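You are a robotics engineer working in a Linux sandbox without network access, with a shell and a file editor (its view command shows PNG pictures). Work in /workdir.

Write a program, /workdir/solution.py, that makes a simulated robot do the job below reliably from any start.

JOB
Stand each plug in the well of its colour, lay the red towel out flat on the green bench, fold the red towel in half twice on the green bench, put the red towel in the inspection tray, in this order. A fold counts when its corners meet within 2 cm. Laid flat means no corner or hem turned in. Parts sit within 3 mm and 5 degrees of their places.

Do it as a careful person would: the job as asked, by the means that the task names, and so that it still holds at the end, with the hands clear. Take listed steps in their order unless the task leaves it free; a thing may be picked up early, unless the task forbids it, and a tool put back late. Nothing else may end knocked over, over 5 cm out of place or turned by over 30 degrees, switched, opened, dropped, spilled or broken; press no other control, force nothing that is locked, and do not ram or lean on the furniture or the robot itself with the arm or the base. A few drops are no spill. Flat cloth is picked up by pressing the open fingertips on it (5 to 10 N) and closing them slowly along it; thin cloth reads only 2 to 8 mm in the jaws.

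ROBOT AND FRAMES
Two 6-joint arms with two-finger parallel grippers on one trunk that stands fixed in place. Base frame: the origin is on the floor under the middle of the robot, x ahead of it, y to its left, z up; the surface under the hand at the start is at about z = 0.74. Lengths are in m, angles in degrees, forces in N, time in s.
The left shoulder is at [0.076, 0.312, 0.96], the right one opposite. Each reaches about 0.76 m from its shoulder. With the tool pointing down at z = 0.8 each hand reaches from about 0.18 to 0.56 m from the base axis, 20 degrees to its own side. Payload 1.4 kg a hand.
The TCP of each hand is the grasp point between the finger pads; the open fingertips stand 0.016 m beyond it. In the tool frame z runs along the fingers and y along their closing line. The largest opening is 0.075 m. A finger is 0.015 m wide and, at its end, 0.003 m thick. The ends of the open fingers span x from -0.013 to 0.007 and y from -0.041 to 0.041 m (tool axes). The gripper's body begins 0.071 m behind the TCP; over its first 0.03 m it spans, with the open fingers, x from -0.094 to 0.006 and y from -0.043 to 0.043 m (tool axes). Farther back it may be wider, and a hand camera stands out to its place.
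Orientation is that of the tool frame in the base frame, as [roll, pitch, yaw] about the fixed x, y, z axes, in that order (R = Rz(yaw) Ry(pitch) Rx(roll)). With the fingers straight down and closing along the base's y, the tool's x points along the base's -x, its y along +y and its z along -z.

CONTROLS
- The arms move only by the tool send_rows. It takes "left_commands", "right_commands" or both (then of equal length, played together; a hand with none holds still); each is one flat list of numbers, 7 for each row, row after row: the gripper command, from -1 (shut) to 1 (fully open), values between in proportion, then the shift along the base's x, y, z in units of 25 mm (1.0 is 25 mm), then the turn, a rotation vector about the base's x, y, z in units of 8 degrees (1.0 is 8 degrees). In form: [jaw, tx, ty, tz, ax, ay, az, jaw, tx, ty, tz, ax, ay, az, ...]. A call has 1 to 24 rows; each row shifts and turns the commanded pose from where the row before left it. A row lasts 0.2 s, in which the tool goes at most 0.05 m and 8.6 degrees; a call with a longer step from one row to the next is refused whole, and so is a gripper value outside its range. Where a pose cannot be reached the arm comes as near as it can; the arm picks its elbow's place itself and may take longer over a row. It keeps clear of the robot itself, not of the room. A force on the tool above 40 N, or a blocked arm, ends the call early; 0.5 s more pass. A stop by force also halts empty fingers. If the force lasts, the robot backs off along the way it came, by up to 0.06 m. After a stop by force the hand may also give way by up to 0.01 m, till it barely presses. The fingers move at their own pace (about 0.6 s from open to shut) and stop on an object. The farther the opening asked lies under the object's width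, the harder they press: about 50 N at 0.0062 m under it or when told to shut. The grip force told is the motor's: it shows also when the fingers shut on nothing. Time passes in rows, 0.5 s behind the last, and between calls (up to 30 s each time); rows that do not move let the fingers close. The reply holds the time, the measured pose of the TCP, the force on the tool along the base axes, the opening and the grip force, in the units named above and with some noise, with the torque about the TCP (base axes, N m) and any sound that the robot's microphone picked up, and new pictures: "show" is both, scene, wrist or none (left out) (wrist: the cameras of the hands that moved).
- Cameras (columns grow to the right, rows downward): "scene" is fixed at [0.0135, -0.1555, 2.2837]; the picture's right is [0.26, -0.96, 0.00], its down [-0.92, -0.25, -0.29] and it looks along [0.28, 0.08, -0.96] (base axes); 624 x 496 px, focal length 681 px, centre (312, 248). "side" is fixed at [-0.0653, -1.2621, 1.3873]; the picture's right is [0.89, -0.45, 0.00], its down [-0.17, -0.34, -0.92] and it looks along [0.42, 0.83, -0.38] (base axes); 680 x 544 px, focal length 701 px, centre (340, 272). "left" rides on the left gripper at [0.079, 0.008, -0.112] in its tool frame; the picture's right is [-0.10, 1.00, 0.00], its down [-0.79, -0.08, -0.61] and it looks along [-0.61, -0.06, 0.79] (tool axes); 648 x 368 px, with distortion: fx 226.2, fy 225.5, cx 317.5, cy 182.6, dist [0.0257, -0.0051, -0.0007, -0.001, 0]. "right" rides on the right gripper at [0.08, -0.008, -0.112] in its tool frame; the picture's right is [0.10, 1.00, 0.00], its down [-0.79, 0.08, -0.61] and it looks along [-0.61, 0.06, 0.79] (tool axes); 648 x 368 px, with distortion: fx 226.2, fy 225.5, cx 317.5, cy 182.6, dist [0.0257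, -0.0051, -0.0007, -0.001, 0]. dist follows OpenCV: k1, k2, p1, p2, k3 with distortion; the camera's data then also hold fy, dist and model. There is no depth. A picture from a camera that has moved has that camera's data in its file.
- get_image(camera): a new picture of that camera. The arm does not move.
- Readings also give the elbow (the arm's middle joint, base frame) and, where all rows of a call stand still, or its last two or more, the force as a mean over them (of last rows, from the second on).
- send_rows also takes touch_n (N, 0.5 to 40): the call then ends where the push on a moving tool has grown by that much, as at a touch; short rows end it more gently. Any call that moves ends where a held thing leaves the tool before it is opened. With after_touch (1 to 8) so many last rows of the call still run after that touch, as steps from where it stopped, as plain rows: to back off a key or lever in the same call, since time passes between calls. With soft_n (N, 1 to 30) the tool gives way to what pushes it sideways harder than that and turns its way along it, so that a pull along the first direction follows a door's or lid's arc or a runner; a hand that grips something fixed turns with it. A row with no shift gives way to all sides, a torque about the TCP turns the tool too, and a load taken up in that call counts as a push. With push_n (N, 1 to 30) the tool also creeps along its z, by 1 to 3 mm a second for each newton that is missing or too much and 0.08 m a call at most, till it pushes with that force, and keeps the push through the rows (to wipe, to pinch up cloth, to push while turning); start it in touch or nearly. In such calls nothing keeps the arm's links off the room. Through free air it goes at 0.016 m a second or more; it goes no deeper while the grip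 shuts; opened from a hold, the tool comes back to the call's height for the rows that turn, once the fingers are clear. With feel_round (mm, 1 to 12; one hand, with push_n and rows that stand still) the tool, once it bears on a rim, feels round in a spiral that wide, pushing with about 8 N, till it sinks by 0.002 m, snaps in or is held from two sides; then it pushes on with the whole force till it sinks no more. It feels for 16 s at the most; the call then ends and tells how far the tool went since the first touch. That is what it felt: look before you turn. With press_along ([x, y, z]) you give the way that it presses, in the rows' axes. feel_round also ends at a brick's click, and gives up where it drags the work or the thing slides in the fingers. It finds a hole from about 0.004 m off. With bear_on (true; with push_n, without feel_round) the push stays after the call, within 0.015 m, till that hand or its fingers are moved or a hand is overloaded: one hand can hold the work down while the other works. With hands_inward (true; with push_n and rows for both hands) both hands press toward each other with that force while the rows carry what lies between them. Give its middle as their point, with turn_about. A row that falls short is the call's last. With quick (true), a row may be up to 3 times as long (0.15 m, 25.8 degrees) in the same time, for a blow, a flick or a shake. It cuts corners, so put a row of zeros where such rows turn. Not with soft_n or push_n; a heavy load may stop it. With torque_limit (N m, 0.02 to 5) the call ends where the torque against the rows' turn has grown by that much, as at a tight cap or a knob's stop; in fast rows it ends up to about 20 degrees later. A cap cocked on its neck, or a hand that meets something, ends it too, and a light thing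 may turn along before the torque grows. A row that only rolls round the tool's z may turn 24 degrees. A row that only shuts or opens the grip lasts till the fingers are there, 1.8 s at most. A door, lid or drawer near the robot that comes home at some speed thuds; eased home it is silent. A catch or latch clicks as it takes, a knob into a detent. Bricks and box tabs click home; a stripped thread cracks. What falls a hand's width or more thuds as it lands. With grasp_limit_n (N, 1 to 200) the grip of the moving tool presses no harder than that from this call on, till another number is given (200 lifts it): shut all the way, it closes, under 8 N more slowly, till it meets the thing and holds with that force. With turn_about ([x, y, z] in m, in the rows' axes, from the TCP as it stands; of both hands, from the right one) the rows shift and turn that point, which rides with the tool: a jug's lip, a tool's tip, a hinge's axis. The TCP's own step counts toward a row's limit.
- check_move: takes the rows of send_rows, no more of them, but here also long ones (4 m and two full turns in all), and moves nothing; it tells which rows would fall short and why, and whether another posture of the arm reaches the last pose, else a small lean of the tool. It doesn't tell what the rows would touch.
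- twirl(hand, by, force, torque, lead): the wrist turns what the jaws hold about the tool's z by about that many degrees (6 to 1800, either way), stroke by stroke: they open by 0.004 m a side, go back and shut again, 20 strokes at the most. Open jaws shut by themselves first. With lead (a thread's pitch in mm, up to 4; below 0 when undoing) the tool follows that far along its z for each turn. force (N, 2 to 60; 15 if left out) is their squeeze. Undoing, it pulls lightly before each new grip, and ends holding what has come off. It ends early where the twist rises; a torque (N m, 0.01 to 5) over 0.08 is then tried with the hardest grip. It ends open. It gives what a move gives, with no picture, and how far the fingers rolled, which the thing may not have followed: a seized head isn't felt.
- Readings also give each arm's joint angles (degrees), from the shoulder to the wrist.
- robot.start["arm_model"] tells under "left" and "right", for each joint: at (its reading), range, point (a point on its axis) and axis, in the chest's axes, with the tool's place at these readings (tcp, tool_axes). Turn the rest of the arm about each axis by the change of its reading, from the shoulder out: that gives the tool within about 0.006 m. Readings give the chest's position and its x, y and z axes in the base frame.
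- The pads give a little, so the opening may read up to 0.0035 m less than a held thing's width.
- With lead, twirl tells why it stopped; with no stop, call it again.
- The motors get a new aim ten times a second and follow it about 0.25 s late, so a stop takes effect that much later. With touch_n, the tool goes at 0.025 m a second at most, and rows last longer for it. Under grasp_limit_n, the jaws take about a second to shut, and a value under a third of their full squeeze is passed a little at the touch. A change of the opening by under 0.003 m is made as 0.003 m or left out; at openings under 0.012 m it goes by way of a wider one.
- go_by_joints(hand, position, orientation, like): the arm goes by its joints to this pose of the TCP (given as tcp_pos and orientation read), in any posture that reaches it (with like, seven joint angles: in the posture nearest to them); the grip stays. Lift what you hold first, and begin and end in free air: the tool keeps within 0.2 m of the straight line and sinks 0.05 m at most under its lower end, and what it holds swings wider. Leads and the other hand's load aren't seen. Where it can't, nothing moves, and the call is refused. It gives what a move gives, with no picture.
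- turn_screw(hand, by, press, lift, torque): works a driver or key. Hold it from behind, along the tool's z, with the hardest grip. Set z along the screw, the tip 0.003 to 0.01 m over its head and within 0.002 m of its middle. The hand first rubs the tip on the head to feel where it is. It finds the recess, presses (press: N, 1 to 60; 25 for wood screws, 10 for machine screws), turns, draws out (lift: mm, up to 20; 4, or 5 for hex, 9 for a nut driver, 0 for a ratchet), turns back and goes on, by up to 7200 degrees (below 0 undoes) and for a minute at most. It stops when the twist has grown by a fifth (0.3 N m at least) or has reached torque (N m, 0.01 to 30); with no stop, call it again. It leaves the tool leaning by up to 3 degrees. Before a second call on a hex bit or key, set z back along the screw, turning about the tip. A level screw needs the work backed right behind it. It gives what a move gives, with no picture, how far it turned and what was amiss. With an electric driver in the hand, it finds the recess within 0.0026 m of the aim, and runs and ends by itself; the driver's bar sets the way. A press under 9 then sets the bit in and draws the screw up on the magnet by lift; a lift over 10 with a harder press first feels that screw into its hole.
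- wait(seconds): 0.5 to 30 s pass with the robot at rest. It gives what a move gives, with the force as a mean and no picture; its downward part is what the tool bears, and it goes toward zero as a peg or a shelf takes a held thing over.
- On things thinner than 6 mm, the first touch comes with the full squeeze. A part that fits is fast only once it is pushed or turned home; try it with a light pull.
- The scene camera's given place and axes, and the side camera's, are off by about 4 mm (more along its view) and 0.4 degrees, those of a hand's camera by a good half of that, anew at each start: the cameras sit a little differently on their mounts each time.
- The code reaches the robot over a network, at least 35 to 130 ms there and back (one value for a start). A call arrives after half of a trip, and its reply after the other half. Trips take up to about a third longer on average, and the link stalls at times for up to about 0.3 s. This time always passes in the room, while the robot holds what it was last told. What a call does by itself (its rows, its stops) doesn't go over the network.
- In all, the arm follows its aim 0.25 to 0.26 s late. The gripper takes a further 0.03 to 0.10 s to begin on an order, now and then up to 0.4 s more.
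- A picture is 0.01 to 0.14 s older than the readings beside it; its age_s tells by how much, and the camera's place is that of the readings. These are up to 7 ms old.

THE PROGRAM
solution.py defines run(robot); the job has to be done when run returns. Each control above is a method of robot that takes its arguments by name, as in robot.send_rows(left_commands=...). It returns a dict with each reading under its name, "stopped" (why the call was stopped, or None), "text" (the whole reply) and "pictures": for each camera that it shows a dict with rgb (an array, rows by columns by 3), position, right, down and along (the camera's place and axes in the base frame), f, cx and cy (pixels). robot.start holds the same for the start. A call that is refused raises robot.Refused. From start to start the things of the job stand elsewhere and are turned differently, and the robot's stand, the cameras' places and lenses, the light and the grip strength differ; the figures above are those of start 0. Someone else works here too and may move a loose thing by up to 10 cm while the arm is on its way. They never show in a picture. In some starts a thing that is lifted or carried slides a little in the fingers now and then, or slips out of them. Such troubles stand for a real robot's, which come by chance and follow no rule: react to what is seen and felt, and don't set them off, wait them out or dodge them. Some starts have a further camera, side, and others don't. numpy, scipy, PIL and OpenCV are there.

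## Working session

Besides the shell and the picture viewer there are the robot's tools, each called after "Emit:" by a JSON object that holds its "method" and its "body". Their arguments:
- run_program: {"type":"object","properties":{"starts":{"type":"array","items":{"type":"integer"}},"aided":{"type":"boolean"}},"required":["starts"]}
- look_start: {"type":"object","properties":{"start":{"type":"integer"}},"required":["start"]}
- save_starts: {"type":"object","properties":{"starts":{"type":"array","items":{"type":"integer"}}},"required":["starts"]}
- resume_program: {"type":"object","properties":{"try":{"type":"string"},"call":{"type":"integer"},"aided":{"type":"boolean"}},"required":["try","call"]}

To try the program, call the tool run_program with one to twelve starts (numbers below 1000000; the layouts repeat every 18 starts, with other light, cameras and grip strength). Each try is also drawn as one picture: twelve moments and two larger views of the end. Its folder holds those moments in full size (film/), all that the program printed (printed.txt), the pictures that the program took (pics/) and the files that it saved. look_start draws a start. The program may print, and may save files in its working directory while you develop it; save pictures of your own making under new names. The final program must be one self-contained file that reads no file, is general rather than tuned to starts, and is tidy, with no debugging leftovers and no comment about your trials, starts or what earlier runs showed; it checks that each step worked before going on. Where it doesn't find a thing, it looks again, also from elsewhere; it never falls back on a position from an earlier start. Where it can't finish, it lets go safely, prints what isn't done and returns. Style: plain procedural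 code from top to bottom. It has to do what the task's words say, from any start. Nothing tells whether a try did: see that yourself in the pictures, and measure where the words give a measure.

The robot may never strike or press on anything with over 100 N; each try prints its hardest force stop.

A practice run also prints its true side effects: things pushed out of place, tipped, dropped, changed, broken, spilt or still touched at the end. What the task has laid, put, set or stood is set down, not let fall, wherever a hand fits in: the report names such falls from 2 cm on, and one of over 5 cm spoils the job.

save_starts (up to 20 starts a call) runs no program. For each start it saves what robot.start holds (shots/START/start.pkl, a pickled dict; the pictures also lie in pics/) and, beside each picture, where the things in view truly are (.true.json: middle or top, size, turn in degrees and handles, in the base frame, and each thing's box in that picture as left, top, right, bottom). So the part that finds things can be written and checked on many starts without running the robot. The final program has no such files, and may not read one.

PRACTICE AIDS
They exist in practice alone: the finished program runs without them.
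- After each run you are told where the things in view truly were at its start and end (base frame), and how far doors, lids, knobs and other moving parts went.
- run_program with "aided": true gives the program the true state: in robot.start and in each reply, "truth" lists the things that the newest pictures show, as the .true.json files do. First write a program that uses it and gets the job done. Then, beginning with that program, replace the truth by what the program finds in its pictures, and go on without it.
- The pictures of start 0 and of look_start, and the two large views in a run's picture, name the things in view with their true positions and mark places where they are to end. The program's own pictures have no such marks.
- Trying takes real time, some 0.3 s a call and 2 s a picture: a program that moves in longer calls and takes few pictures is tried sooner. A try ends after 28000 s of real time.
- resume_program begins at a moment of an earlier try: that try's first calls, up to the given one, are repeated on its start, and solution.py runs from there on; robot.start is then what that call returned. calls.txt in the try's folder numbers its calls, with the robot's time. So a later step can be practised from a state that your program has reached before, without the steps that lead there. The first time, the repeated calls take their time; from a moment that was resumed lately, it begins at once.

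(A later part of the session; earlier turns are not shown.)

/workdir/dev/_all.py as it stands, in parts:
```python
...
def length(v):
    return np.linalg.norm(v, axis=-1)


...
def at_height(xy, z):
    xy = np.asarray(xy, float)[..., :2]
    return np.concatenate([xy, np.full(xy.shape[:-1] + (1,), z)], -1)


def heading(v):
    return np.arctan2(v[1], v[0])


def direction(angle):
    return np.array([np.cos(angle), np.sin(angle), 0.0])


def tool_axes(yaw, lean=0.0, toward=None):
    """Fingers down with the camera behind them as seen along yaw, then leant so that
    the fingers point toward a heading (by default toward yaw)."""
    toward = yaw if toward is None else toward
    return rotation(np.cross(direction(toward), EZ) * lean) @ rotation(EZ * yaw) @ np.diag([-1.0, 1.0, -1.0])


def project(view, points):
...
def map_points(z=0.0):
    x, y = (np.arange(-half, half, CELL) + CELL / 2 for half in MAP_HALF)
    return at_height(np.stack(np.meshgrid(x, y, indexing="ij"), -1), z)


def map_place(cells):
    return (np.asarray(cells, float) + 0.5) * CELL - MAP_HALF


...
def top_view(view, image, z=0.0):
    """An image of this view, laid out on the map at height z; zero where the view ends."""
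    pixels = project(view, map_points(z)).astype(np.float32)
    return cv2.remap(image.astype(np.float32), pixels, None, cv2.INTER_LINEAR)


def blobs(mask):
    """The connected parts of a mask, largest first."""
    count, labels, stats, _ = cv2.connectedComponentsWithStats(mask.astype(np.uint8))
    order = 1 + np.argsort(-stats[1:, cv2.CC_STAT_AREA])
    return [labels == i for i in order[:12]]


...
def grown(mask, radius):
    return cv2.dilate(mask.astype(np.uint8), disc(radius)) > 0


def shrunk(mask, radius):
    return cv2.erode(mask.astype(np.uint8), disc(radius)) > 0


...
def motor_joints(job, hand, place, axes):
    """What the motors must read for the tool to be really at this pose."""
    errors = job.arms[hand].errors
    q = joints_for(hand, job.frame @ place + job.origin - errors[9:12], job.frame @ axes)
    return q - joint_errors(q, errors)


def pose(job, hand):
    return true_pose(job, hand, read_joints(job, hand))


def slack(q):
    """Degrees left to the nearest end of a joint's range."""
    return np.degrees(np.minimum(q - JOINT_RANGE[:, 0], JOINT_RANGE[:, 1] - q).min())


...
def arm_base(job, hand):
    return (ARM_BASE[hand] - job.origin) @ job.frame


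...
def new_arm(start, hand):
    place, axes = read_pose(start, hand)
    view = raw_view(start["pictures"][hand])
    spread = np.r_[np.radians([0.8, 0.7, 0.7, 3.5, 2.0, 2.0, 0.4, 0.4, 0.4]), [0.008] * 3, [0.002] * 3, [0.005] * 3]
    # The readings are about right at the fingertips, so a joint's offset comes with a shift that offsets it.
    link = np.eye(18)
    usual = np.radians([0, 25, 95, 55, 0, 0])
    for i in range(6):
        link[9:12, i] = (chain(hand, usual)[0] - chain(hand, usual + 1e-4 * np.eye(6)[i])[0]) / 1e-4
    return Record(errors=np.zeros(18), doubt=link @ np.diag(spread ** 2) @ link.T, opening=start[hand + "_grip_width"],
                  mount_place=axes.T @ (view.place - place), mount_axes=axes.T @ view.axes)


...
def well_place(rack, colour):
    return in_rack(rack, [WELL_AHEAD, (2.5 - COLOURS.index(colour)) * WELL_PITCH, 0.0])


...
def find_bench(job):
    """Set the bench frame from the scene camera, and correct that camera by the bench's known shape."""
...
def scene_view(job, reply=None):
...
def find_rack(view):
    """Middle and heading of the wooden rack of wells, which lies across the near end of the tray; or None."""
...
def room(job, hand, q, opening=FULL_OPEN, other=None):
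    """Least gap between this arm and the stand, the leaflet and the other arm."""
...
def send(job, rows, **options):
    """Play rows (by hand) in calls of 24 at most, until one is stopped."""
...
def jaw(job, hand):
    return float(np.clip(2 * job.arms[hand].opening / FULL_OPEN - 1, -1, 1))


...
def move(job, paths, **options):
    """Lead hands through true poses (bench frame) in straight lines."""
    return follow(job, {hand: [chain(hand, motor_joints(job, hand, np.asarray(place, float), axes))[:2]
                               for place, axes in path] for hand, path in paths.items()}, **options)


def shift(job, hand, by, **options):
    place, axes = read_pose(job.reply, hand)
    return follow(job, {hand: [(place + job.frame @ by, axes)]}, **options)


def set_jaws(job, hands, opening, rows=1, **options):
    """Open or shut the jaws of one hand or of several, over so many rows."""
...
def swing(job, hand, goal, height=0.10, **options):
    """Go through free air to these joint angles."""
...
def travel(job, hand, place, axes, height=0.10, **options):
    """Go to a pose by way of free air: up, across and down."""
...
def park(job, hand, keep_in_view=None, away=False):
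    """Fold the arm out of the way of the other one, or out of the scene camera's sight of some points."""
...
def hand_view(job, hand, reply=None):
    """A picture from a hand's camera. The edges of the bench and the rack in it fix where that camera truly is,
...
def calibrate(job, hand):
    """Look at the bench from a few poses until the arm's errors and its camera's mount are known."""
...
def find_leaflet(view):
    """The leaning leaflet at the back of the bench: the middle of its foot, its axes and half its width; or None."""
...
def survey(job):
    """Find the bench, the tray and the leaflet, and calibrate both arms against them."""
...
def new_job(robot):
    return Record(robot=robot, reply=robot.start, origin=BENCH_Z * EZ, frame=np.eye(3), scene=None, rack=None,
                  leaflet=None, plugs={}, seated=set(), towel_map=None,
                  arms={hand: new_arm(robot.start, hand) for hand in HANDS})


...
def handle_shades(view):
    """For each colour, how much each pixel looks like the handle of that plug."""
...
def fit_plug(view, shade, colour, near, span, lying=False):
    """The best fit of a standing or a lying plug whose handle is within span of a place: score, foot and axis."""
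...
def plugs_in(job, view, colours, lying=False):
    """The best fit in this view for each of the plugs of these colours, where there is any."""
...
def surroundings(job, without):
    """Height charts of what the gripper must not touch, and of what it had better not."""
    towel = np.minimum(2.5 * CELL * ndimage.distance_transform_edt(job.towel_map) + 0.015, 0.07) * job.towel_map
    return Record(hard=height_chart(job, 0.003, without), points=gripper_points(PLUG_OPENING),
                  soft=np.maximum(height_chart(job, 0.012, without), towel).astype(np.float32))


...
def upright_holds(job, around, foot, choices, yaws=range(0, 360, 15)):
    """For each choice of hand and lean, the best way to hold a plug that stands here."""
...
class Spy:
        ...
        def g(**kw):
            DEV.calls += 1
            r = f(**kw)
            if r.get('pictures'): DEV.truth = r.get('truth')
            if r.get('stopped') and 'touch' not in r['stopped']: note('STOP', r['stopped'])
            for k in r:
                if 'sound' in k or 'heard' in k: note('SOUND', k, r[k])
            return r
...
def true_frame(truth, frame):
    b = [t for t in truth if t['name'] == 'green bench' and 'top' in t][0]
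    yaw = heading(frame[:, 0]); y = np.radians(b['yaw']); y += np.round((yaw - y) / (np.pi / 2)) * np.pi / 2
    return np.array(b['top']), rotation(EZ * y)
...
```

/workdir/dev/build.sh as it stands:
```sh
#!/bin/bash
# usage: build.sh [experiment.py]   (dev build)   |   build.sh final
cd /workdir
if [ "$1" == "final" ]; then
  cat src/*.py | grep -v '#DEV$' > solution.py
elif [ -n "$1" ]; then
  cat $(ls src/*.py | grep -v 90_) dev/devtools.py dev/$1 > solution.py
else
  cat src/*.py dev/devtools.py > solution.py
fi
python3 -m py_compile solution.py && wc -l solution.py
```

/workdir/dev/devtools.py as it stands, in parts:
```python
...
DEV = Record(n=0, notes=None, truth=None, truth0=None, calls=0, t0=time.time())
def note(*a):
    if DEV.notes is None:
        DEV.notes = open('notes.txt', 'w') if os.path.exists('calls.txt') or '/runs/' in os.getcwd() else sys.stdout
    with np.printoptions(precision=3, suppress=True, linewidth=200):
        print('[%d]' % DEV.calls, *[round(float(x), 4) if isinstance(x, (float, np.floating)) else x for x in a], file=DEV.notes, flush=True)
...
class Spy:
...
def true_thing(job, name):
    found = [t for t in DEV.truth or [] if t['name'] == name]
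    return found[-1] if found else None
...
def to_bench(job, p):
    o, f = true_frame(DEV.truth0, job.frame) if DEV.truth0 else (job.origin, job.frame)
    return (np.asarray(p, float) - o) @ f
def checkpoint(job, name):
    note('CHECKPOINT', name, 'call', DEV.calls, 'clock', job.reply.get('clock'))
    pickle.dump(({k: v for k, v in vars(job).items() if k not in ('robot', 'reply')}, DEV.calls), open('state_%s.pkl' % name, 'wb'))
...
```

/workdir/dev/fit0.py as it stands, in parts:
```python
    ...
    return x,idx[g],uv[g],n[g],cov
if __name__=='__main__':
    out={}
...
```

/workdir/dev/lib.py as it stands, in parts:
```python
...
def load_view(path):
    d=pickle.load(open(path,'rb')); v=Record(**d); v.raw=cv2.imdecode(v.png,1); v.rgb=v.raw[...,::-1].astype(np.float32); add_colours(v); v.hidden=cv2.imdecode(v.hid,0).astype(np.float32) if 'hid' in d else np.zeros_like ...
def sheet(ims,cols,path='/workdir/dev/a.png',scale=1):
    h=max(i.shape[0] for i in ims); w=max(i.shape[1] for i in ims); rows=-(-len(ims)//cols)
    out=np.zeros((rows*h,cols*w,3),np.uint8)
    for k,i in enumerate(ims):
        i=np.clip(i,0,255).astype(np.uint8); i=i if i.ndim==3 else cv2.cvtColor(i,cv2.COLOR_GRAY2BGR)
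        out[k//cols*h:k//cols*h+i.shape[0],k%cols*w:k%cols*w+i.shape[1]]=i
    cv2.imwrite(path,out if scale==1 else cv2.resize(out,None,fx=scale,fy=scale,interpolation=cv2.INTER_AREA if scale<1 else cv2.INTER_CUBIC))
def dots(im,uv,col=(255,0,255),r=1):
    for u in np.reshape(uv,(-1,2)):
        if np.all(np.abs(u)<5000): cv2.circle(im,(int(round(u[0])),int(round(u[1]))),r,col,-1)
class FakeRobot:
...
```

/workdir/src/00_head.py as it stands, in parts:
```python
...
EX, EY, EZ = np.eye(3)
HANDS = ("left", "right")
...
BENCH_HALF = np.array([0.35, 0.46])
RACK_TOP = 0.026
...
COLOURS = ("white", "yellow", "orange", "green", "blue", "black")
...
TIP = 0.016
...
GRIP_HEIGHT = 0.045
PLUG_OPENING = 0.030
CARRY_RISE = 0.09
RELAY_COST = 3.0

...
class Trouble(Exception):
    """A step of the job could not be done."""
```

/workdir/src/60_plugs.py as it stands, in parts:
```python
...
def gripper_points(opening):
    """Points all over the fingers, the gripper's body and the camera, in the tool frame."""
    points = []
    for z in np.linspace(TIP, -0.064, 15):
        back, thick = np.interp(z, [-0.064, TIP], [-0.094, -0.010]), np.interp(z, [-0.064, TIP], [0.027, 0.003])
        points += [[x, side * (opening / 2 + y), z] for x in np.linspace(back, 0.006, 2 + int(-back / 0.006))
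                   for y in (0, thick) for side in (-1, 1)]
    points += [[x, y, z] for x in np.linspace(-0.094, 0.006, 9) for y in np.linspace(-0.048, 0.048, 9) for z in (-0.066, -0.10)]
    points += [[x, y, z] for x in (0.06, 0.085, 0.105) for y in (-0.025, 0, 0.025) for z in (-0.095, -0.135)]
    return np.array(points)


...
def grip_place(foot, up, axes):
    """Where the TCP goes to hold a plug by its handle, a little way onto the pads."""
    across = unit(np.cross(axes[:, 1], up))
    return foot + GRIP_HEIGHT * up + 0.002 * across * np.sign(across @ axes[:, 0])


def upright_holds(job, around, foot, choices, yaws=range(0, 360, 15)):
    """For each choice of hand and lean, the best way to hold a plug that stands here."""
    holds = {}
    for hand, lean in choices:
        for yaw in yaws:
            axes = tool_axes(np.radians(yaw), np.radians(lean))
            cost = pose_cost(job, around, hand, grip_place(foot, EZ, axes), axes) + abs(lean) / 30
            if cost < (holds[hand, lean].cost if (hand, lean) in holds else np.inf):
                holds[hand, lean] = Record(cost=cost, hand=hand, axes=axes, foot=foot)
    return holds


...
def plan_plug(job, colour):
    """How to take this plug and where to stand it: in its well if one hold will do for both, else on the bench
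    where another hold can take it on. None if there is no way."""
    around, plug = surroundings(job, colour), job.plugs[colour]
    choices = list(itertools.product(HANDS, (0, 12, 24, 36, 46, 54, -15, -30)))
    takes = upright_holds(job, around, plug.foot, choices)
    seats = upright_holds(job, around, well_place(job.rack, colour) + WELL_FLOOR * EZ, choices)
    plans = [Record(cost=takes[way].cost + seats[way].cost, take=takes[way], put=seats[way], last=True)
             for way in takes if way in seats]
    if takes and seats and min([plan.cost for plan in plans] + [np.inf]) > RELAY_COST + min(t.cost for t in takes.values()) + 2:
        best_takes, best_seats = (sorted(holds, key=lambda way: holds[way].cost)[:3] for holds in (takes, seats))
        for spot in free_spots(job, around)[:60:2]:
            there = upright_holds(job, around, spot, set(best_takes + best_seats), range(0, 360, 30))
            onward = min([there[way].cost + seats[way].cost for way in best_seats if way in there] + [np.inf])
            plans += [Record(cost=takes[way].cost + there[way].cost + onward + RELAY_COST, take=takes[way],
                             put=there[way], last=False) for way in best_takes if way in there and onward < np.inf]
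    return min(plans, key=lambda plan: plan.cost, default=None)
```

```bash
cd /workdir/dev; cat > t16.py <<'E'
from lib import *
for st,c in ((14,'orange'),(15,'white'),(15,'yellow')):
    d=pickle.load(open(f'../shots/{st}/start.pkl','rb')); tr=json.load(open(f'../shots/{st}/pics/000_scene.true.json'))['things']
    job=new_job(Record(start=d)); job.robot=FakeRobot(d['pictures']); find_bench(job); v=scene_view(job); job.leaflet=find_leaflet(v); job.rack=np.array([-0.261,-0.29,0])
    o,f=true_frame(tr,job.frame); job.towel_map=blobs(top_view(v,v.red,0.02)>0.5)[0]
    job.plugs={c:Record(foot=at_height((np.array([t for t in tr if t['name'].startswith(c+' set')][0]['centre'])-o)@f,0),up=EZ,lying=False) for c in COLOURS}
    ar=surroundings(job,c); ch=list(itertools.product(HANDS,(0,12,24,36,46,54,60,-15,-30,-42)))
    print(st,c,job.plugs[c].foot,job.leaflet.foot,np.degrees(heading(job.leaflet.axes[:,0])),job.leaflet.half,[length((job.plugs[c].foot-arm_base(job,h))[:2]) for h in HANDS])
    for p in (job.plugs[c].foot,well_place(job.rack,c)+0.004*EZ): print({k:round(h.cost,1) for k,h in upright_holds(job,ar,p,ch).items()})
a=cv2.imread('../shots/14/pics/000_scene.png'); b=cv2.imread('../shots/15/pics/000_scene.png'); sheet([a,b],2)
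E
python3 t16.py | head -c 3000
```

```text
14 orange [0.2   0.277 0.   ] [ 0.115 -0.028  0.   ] 0.0 0.215 [np.float64(0.6999820575818757), np.float64(1.0173415090834763)]
{('left', 60): np.float64(2.6)}
{('left', 0): np.float64(0.4), ('left', 12): np.float64(0.4), ('left', 24): np.float64(0.8), ('left', 36): np.float64(1.2), ('left', 46): np.float64(1.5), ('left', 54): np.float64(1.8), ('left', 60): np.float64(2.7), ('left', -15): np.float64(1.2), ('left', -30): np.float64(2.0), ('left', -42): np.float64(2.6), ('right', 0): np.float64(0.0), ('right', 12): np.float64(0.4), ('right', 24): np.float64(1.0), ('right', 36): np.float64(1.5), ('right', 46): np.float64(1.9), ('right', 54): np.float64(4.2), ('right', 60): np.float64(7.5), ('right', -15): np.float64(0.6), ('right', -30): np.float64(1.7), ('right', -42): np.float64(2.3)}
15 white [0.001 0.243 0.   ] [-0.078 -0.069 -0.   ] 4.000000000000001 0.215 [np.float64(0.8222332613908238), np.float64(0.5563529349126883)]
{('right', 24): np.float64(1.1), ('right', 36): np.float64(1.6), ('right', 46): np.float64(2.2), ('right', 54): np.float64(2.7), ('right', 60): np.float64(3.0), ('right', -15): np.float64(3.8), ('right', -30): np.float64(4.1), ('right', -42): np.float64(4.8)}
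{}
15 yellow [0.059 0.375 0.   ] [-0.078 -0.069 -0.   ] 4.000000000000001 0.215 [np.float64(0.8834607842132571), np.float64(0.691714311841275)]
{('right', 54): np.float64(3.0), ('right', 60): np.float64(2.1)}
{('right', 0): np.float64(2.0), ('right', -15): np.float64(0.9), ('right', -30): np.float64(1.7), ('right', -42): np.float64(3.8)}
```

View /workdir/dev/a.png

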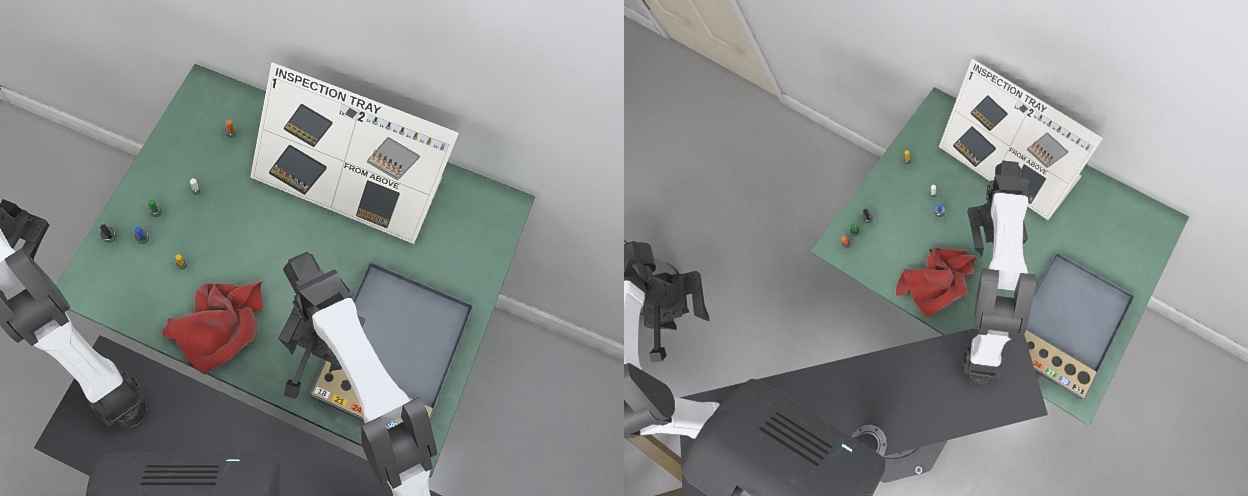

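```bash
cd /workdir; python3 - <<'E'
s=open('src/60_plugs.py').read()
s=s.replace("[[x, y, z] for x in (0.06, 0.085, 0.105) for y in (-0.025, 0, 0.025) for z in (-0.095, -0.135)]","[[x, y, z] for x, z in ((0.066, -0.122), (0.080, -0.111), (0.094, -0.100), (0.102, -0.110), (0.110, -0.121))\n               for y in (-0.024, -0.008, 0.008, 0.024)]")
s=s.replace("(0, 12, 24, 36, 46, 54, -15, -30)","(0, 12, 24, 36, 46, 54, 60, -15, -30, -42)")
s=s.replace("+ abs(lean) / 30","+ (lean / 30) ** 2")
open('src/60_plugs.py','w').write(s)
E
cat > src/62_plug_moves.py <<'E'


# ---------------------------------------------------------------- standing the plugs in their wells

def loose_colours(job):
    return [colour for colour in COLOURS if colour not in job.seated]


def note_plugs(job, view, colours=None):
    """Keep the best sighting of each loose plug; a close and clear one counts most."""
    found = plugs_in(job, view, colours or loose_colours(job))
    for colour, fit in found.items():
        fit.worth = (fit.score - 0.45) / np.sqrt(length(fit.foot - view.place))
        known = job.plugs.get(colour)
        if fit.score > 0.55 and (known is None or fit.worth > 0.7 * known.worth):
            job.plugs[colour] = fit
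    return found


def look_at_bench(job):
    """A picture from above with both arms out of the way; it renews what is known of the rack and the towel."""
    points = map_points()[::20, ::20].reshape(-1, 3)
    for hand in HANDS:
        park(job, hand, points[np.all(np.abs(points[:, :2]) < BENCH_HALF, 1)])
    view = scene_view(job)
    rack = find_rack(view)
    if rack is not None and length(well_place(rack, "white") - well_place(job.rack, "white")) > 0.002:
        job.rack = rack
    red = blobs(grown(shrunk(top_view(view, view.red, 0.015) > 0.5, 2), 2))
    job.towel_map = red[0] if red else np.zeros(map_points().shape[:2], bool)
    return view


def viewpoints(job, target):
    """Poses from which a hand's camera sees a place from above, from ever other sides."""
    for yaw, lean in ((0, 10), (70, 15), (-70, 15), (0, 45), (130, 10), (-130, 10)):
        for hand in sorted(HANDS, key=lambda hand: length(arm_base(job, hand) - target)):
            axes = tool_axes(heading(target - arm_base(job, hand)) + np.radians(yaw), np.radians(lean))
            q = motor_joints(job, hand, at_height(target, 0.0) - 0.17 * axes[:, 2] + 0.03 * EZ, axes)
            if slack(q) > 2 and room(job, hand, q) > 0.02:
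                yield hand, q
                break


def search_plugs(job):
    """Look for the plugs whose places are not known: from above, then with the hand cameras, round the towel first."""
    missing = lambda: [colour for colour in loose_colours(job) if colour not in job.plugs]
    note_plugs(job, look_at_bench(job))
    targets = [[x, y, 0.0] for y in (0.3, 0.0, -0.3) for x in (-0.2, 0.05)]
    if job.towel_map.any():
        targets.insert(0, at_height(map_place(np.argwhere(job.towel_map).mean(0)), 0.0))
    for looks in itertools.islice(itertools.zip_longest(*[viewpoints(job, np.array(t)) for t in targets]), 3):
        for hand, q in filter(None, looks):
            if not missing():
                return
            swing(job, hand, q, rest=1)
            note_plugs(job, hand_view(job, hand))


def drift(job, hand, view):
    """How far the tool, as its camera finds it, is from where the arm's model has it."""
    return view.tool[0] - pose(job, hand)[0]


def settle(job, hand, place, axes):
    """Take out the last millimetres that friction leaves."""
    for _ in range(3):
        if length(pose(job, hand)[0] - place) < 0.0008:
            break
        move(job, {hand: [(place, axes)]}, rest=1)


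def holds_plug(job, hand):
    return 0.009 < job.reply[hand + "_grip_width"] < 0.020


def take_plug(job, colour, hold):
    """Look at the plug closely, grip its handle and lift it. Returns its foot in the tool frame, or None."""
    hand, axes = hold.hand, hold.axes
    job.arms[hand].opening = PLUG_OPENING
    travel(job, hand, grip_place(hold.foot, EZ, axes) + 0.055 * EZ, axes, rest=1)
    view = hand_view(job, hand)
    del job.plugs[colour]
    fit = note_plugs(job, view).get(colour)
    check_plug(job, colour, fit)  #DEV
    if colour not in job.plugs or length(fit.foot - hold.foot) > 0.010:
        return None
    foot = fit.foot - drift(job, hand, view)
    place = grip_place(foot, EZ, axes)
    move(job, {hand: [(place + 0.032 * EZ, axes)]}, speed=0.08, rest=1)
    settle(job, hand, place + 0.032 * EZ, axes)
    if move(job, {hand: [(place, axes)]}, speed=0.04, rest=1, touch_n=TOUCH):
        settle(job, hand, place, axes)
        set_jaws(job, hand, 0.0, rows=2)
    place, held = pose(job, hand)
    state(job, hand, "gripped")  #DEV
    del job.plugs[colour]
    if not holds_plug(job, hand):
        set_jaws(job, hand, PLUG_OPENING)
        shift(job, hand, 0.06 * EZ)
        return None
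    shift(job, hand, CARRY_RISE * EZ, speed=0.10)
    return held.T @ (foot - place) * [1, 0, 1]


def put_plug(job, colour, hold, grip, last):
    """Carry the plug to its well, or to a free place, and stand it there. True if it went right down."""
    hand, axes = hold.hand, hold.axes
    above = hold.foot - axes @ grip + (RACK_TOP + 0.004) * EZ
    travel(job, hand, above, axes, height=CARRY_RISE + GRIP_HEIGHT - TIP - 0.005, rest=1)
    settle(job, hand, above, axes)
    view = hand_view(job, hand)
    check_held(job, hand, colour, view, grip)  #DEV
    if not holds_plug(job, hand):
        return False
    place = hold.foot - view.tool[1] @ grip - drift(job, hand, view)
    settle(job, hand, at_height(place, above[2]), axes)
    move(job, {hand: [(place - 0.001 * EZ, axes)]}, speed=0.025, rest=1, touch_n=TOUCH)
    state(job, hand, "down", pose(job, hand)[0] - place)  #DEV
    if last and pose(job, hand)[0][2] - place[2] > 0.004:
        rows = {hand: [[jaw(job, hand), 0, 0, 0, 0, 0, 0]] * 3}
        send(job, rows, push_n=10, feel_round=5, press_along=[0, 0, -1])
        state(job, hand, "felt", pose(job, hand)[0] - place, job.reply["text"][:300])  #DEV
    down = pose(job, hand)[0][2] - place[2] < 0.004
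    set_jaws(job, hand, PLUG_OPENING, rows=2)
    shift(job, hand, 0.055 * EZ, speed=0.08, rest=1)
    return down


def plug_is_at(job, hand, colour, foot):
    """Look whether the plug stands at this place, and note where it is."""
    view = hand_view(job, hand)
    shade = handle_shades(view)[colour]
    fit = fit_plug(view, shade, colour, foot, 0.012)
    check_plug(job, colour, fit, foot)  #DEV
    if fit.score > 0.4 and length(fit.foot - foot) < 0.004:
        job.plugs[colour] = Record(**vars(fit), worth=0.0)
    return colour in job.plugs


def seat_plugs(job):
    for _ in range(30):
        if any(colour not in job.plugs for colour in loose_colours(job)):
            search_plugs(job)
        plans = {colour: plan_plug(job, colour) for colour in loose_colours(job) if colour in job.plugs}
        plans = {colour: plan for colour, plan in plans.items() if plan is not None}
        if not plans:
            break
        colour = min(plans, key=lambda colour: plans[colour].take.cost)
        plan = plans[colour]
        note("PLAN", colour, plan.take.hand, plan.cost, plan.take.foot, plan.put.foot, np.degrees(np.arcsin(-plan.take.axes[2, 0])))  #DEV
        grip = take_plug(job, colour, plan.take)
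        if grip is not None and put_plug(job, colour, plan.put, grip, plan.last):
            if plug_is_at(job, plan.put.hand, colour, plan.put.foot) and plan.last:
                job.seated.add(colour)
    if loose_colours(job):
        raise Trouble("not in their wells: the %s plugs" % ", ".join(loose_colours(job)))
E
sed -i 's/^RELAY_COST = 3.0/RELAY_COST = 3.0\nTOUCH = 12.0/' src/00_head.py
cat >> dev/devtools.py <<'E'
def state(job, h, tag='', *more):
    r = job.reply; note(tag, h, pose(job, h)[0], 'F', r[h + '_force'], 'w', r[h + '_grip_width'], r[h + '_grip_force'], r['stopped'], *more)
def true_plug(job, colour):
    t = true_thing(job, colour + ' setting plug')
    return t and (to_bench(job, t['centre']), t['tilt'])
def check_plug(job, colour, fit, foot=None):
    t = true_plug(job, colour)
    note('  plug', colour, fit and round(float(fit.score), 2), fit and t and (fit.foot + 0.028 * fit.up - t[0]) * 1000, t, '' if foot is None else (fit.foot - foot) * 1000)
def check_held(job, hand, colour, view, grip):
    t = true_plug(job, colour)
    note('  held', colour, 'w', job.reply[hand + '_grip_width'], t and ((view.tool[0] + view.tool[1] @ grip + 0.028 * EZ - t[0]) * 1000, t[1]), 'drift', drift(job, hand, view) * 1000)
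E
cat > dev/exp_p1.py <<'E'
def run(robot):
    job=new_job(Spy(robot))
    survey(job)
    for h in HANDS:
        calibrate(job,h)
    checkpoint(job,'cal')
    try:
        seat_plugs(job)
    except Trouble as e:
        print('TROUBLE',e)
    look_at_bench(job)
    checkpoint(job,'plugs')
E
dev/build.sh exp_p1.py
```

```text
1290 solution.py
```

Emit:
{"method": "run_program", "body": {"starts": [0,5], "aided": true}}

```text
start 0: the program ran to its end; ended at 1126 s after 745 calls; force stops 0; side effects: none; picture: runs/005_start0/film.png
truly, at the start (base frame, m): white setting plug middle [0.318, 0.309, 0.768], turned -30.0 degrees; yellow setting plug middle [0.687, 0.296, 0.768], turned -27.0 degrees; orange setting plug middle [0.59, 0.326, 0.768], turned -151.0 degrees; green setting plug middle [0.267, 0.227, 0.768], turned 3.0 degrees; blue setting plug middle [0.408, 0.246, 0.768], turned -118.0 degrees; black setting plug middle [0.359, 0.365, 0.768], turned 67.0 degrees; red towel middle [0.366, 0.099, 0.758], its own corners [[0.391, 0.105, 0.741], [0.464, 0.021, 0.759], [0.309, 0.124, 0.751], [0.295, 0.215, 0.741]], 23% lying open; green bench top [0.548, -0.03, 0.74], turned -90.0 degrees; inspection tray top [0.447, -0.32, 0.744], turned -90.0 degrees; inspection tray middle [0.408, -0.32, 0.752], turned -90.0 degrees; inspection leaflet middle [0.744, -0.063, 0.873], turned -84.0 degrees
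truly, at the end (base frame, m): white setting plug middle [0.318, 0.309, 0.768], turned -30.0 degrees; yellow setting plug middle [0.687, 0.296, 0.768], turned -27.0 degrees; orange setting plug middle [0.59, 0.326, 0.768], turned -151.0 degrees; green setting plug middle [0.267, 0.227, 0.768], turned 3.0 degrees; blue setting plug middle [0.259, -0.028, 0.768], turned -163.0 degrees; black setting plug middle [0.294, -0.418, 0.776], turned -90.0 degrees; red towel middle [0.366, 0.099, 0.758], its own corners [[0.391, 0.105, 0.741], [0.464, 0.021, 0.759], [0.309, 0.124, 0.751], [0.295, 0.215, 0.741]], 23% lying open; green bench top [0.548, -0.03, 0.74], turned -90.0 degrees; inspection tray top [0.447, -0.32, 0.744], turned -90.0 degrees; inspection tray middle [0.408, -0.32, 0.752], turned -90.0 degrees
TROUBLE not in their wells: the white, yellow, orange, green, blue, black plugs

start 5: the program ran to its end; ended at 669 s after 357 calls; force stops 0; side effects: none; picture: runs/005_start5/film.png
truly, at the start (base frame, m): white setting plug middle [0.359, 0.187, 0.768], turned -33.0 degrees; yellow setting plug middle [0.316, 0.2, 0.768], turned -112.0 degrees; orange setting plug middle [0.542, 0.149, 0.768], turned 27.0 degrees; green setting plug middle [0.463, 0.13, 0.768], turned -95.0 degrees; blue setting plug middle [0.477, 0.247, 0.768], turned -91.0 degrees; black setting plug middle [0.356, 0.131, 0.768], turned -125.0 degrees; red towel middle [0.462, -0.087, 0.76], its own corners [[0.484, -0.096, 0.741], [0.523, -0.2, 0.755], [0.392, -0.033, 0.741], [0.467, 0.024, 0.741]], 21% lying open; green bench top [0.598, -0.18, 0.74], turned -90.0 degrees; inspection tray top [0.497, -0.47, 0.744], turned -90.0 degrees; inspection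 tray middle [0.458, -0.47, 0.752], turned -90.0 degrees
truly, at the end (base frame, m): white setting plug middle [0.359, 0.187, 0.768], turned -33.0 degrees; yellow setting plug middle [0.316, 0.2, 0.768], turned -112.0 degrees; orange setting plug middle [0.542, 0.149, 0.768], turned 27.0 degrees; green setting plug middle [0.463, 0.13, 0.768], turned -95.0 degrees; blue setting plug middle [0.344, -0.528, 0.776], turned 133.0 degrees; black setting plug middle [0.356, 0.131, 0.768], turned -125.0 degrees; red towel middle [0.462, -0.087, 0.76], its own corners [[0.484, -0.096, 0.741], [0.523, -0.2, 0.755], [0.392, -0.033, 0.741], [0.467, 0.024, 0.741]], 21% lying open; green bench top [0.598, -0.18, 0.74], turned -90.0 degrees; inspection tray top [0.497, -0.47, 0.744], turned -90.0 degrees; inspection tray middle [0.458, -0.47, 0.752], turned -90.0 degrees
TROUBLE not in their wells: the white, yellow, orange, green, blue, black plugs
```

```bash
cd /workdir; sed -n '/CHECKPOINT cal/,$p' runs/005_start0/notes.txt | cut -c1-230 | head -40; sed -n '/CHECKPOINT cal/,$p' runs/005_start5/notes.txt | cut -c1-230 | head -12
```

```text
[15] CHECKPOINT cal call 15 clock 22.2
[20] view left agree 222 surprise 0.5 [ 0.181 -0.656  0.86 ] [ 0.174 -0.009  0.055]
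[22] view left agree 44 surprise 0.5 [-0.233 -0.674 -0.231] [-0.126 -0.096 -0.   ]
[22] PLAN black left 3.1179 [-0.19   0.395  0.   ] [-0.289  0.001  0.   ] -0.0
[25] view left agree 17 surprise 1.4 [ 0.146 -2.029  0.339] [-0.153 -0.05   0.01 ]
[25]   plug black 0.58 [-1.076  1.857 -0.   ] (array([-0.189,  0.395,  0.028]), 0) 
[34] gripped left [-0.192  0.397  0.045] F [-0.2, -0.7, 1.7] w 0.0133 50.2 None
[41] view left agree 24 surprise 0.0 [ 0.365 -0.066  0.128] [-0.016 -0.006 -0.039]
[41]   held black w 0.0133 (array([0.863, 0.616, 2.901]), 1) drift [-0.     0.014 -0.003]
[42] down left [-0.29   0.003  0.047] F [1.5, -2.4, 5.9] w 0.0133 49.8 None [-0.    -0.     0.003]
[45] view left agree 26 surprise 0.1 [ 0.534 -0.071  0.185] [-0.02  -0.01  -0.039]
[45]   plug black 0.54 [ 1.481 -1.926 -0.   ] (array([-0.289,  0.001,  0.028]), 0) [ 1.481 -1.926  0.   ]
[45] PLAN black right 0.046 [-0.288 -0.001  0.   ] [-0.253 -0.388  0.004] -0.0
[48] view right agree 97 surprise 3.4 [ 1.72  -0.12  -0.088] [ 0.138  0.041 -0.38 ]
[48]   plug black None None (array([-0.289,  0.001,  0.028]), 0) 
[54] view left agree 228 surprise 0.6 [ 0.054 -0.248  0.649] [0.176 0.015 0.054]
[56] view left agree 54 surprise 0.6 [-0.073  0.03   0.217] [-0.132 -0.139 -0.005]
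[58] view left agree 62 surprise 1.9 [ 1.089 -1.658 -0.626] [-0.336  0.162 -0.175]
[60] view right agree 51 surprise 2.0 [-0.856  0.199 -1.312] [-0.353  0.074 -0.024]
[60] PLAN black right 0.0433 [-0.289  0.001  0.   ] [-0.253 -0.388  0.004] -0.0
[63] view right agree 29 surprise 2.0 [2.298 0.173 0.139] [-0.06   0.024 -0.236]
[63]   plug black 0.6 [ 0.589  2.827 -0.   ] (array([-0.289,  0.001,  0.028]), 0) 
[70] gripped right [-0.291  0.003  0.046] F [0.6, 0.1, 1.7] w 0.0133 49.5 None
[77] view right agree 86 surprise 2.5 [2.823 1.31  0.6  ] [ 0.109 -0.128 -0.165]
[77]   held black w 0.0133 (array([ 2.871, -1.5  ,  0.302]), 1) drift [0.805 0.336 0.398]
[81] STOP stopped in row 8 (right hand): the force on the tool changed by as much as was asked; the commanded pose now lies on the row's line, as far along as the tool got
[81] down right [-0.253 -0.389  0.053] F [0.6, -0.2, 1.0] w 0.0133 50.5 stopped in row 8 (right hand): the force on the tool changed by as much as was asked; the commanded pose now lies on the row's line, as far along as the tool 
[82] felt right [-0.257 -0.392  0.053] F [3.8, -0.1, 12.0] w 0.0133 49.8 None [-0.002 -0.004  0.004] clock: 136.1
left_tcp_pos: [0.4763, 0.2752, 0.8922]
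left_orientation: [-177.7, 46.7, 177.0]
left_force: [-0.1, -0.7, 1.0]
left_mean force: [-0.14, -0.1, 0.0]
left_torque: [-0.03, -0.01, 0.0]
left_grip_width: 0.03
left_grip_force: 0.0
left_joint angles: [2.4, 8.2, 0.0, 127.2, -2.1, 87.3, -0.4]
left_e
[89] view left agree 216 surprise 0.2 [ 0.133 -0.306  0.084] [ 0.118  0.006 -0.032]
[91] view left agree 55 surprise 0.5 [-0.077 -0.034  0.153] [-0.112 -0.133 -0.014]
[93] view left agree 64 surprise 0.5 [-0.336 -0.098 -0.326] [-0.083  0.146 -0.019]
[19] CHECKPOINT cal call 19 clock 24.6
[22] PLAN blue left 3.2778 [-0.119  0.428  0.   ] [-0.249  0.201  0.   ] -0.0
[25] view left agree 11 surprise 0.4 [ 0.453 -1.421  0.762] [-0.013 -0.004 -0.054]
[25]   plug blue 0.91 [-1.14   1.792 -0.   ] (array([-0.121,  0.427,  0.028]), 0) 
[32] gripped left [-0.124  0.429  0.045] F [-0.5, -0.5, 1.5] w 0.015 57.0 None
[37] view left agree 180 surprise 1.5 [ 0.313 -0.671  0.015] [ 0.33  -0.118  0.066]
[37]   held blue w 0.015 (array([0.261, 0.763, 1.959]), 1) drift [ 0.47   0.432 -0.241]
[39] down left [-0.25   0.201  0.047] F [-0.6, 1.7, 3.3] w 0.015 56.8 None [ 0.001 -0.     0.002]
[42] view left agree 218 surprise 1.9 [ 0.333 -0.288 -1.04 ] [ 0.22  -0.172  0.112]
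[42]   plug blue 0.95 [ 0.778 -1.185 -0.   ] (array([-0.248,  0.201,  0.028]), 0) [ 1.778 -1.185  0.   ]
[42] PLAN blue right 0.0578 [-0.247  0.2    0.   ] [-0.254 -0.347  0.004] -0.0
[47] view right agree 36 surprise 0.3 [-1.667  0.1   -0.11 ] [-0.102 -0.013  0.002]
```

```bash
cd /workdir/dev; ls ../runs/005_start0/v | head -24 | tr '\n' ' '; cat > t17.py <<'E'
from lib import *
def plug_tile(v,c,S=5,W=44,fit=None):
    o,f=true_frame(v.truth0,v.frame); th=[t for t in v.truth if t['name'].startswith(c+' set')]
    if not th: return np.zeros((2*W*S,2*W*S,3))
    th=th[0]; b=(np.array(th['centre'])-o)@f-0.028*EZ; u=project(v,b+0.035*EZ)
    x0,y0=int(u[0])-W,int(u[1])-W
    cut=lambda I:cv2.resize(cv2.copyMakeBorder(I,90,90,90,90,cv2.BORDER_CONSTANT)[y0+90:y0+90+2*W,x0+90:x0+90+2*W],None,fx=S,fy=S,interpolation=cv2.INTER_CUBIC)
    im=cut(v.raw); g=lambda P:(project(v,P)-[x0,y0]+0.5)*S-0.5
    ring=np.array([direction(a) for a in np.arange(24)*np.pi/12]); sh=handle_shades(v)[c]
    fit=fit_plug(v,sh,c,b,0.012)
    dots(im,g(b+ring*0.0075+0.056*EZ),(0,0,255)); dots(im,g(fit.foot+ring*0.0075+0.056*EZ),(0,255,255))
    cv2.putText(im,'%.2f %s'%(fit.score,np.round((fit.foot-b)[:2]*1000,1)),(2,14),0,0.5,(255,0,255),1)
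    return np.vstack([im,cv2.cvtColor(np.clip(cut(sh*(1-0.7*v.hidden))*255,0,255).astype(np.uint8),cv2.COLOR_GRAY2BGR)])
if __name__=='__main__':
    ims=[]
    for a in sys.argv[1:]:
        r,n,c=a.split(':'); ims.append(plug_tile(load_view(glob.glob(f'../runs/{r}/v/{int(n):03d}_*')[0]),c,S=3.5,W=46))
    sheet(ims,4)
E
python3 t17.py 005_start0:11:black 005_start0:13:black 005_start0:14:black 005_start0:21:black 005_start5:11:blue 005_start5:13:blue 005_start5:14:blue 005_start5:15:blue
```

```text
001_scene.pkl 002_left.pkl 003_left.pkl 004_left.pkl 005_right.pkl 006_right.pkl 007_right.pkl 008_scene.pkl 009_left.pkl 010_left.pkl 011_left.pkl 012_left.pkl 013_left.pkl 014_right.pkl 015_scene.pkl 016_left.pkl 017_left.pkl 018_left.pkl 019_right.pkl 020_right.pkl 021_right.pkl 022_scene.pkl 023_left.pkl 024_left.pkl 
```

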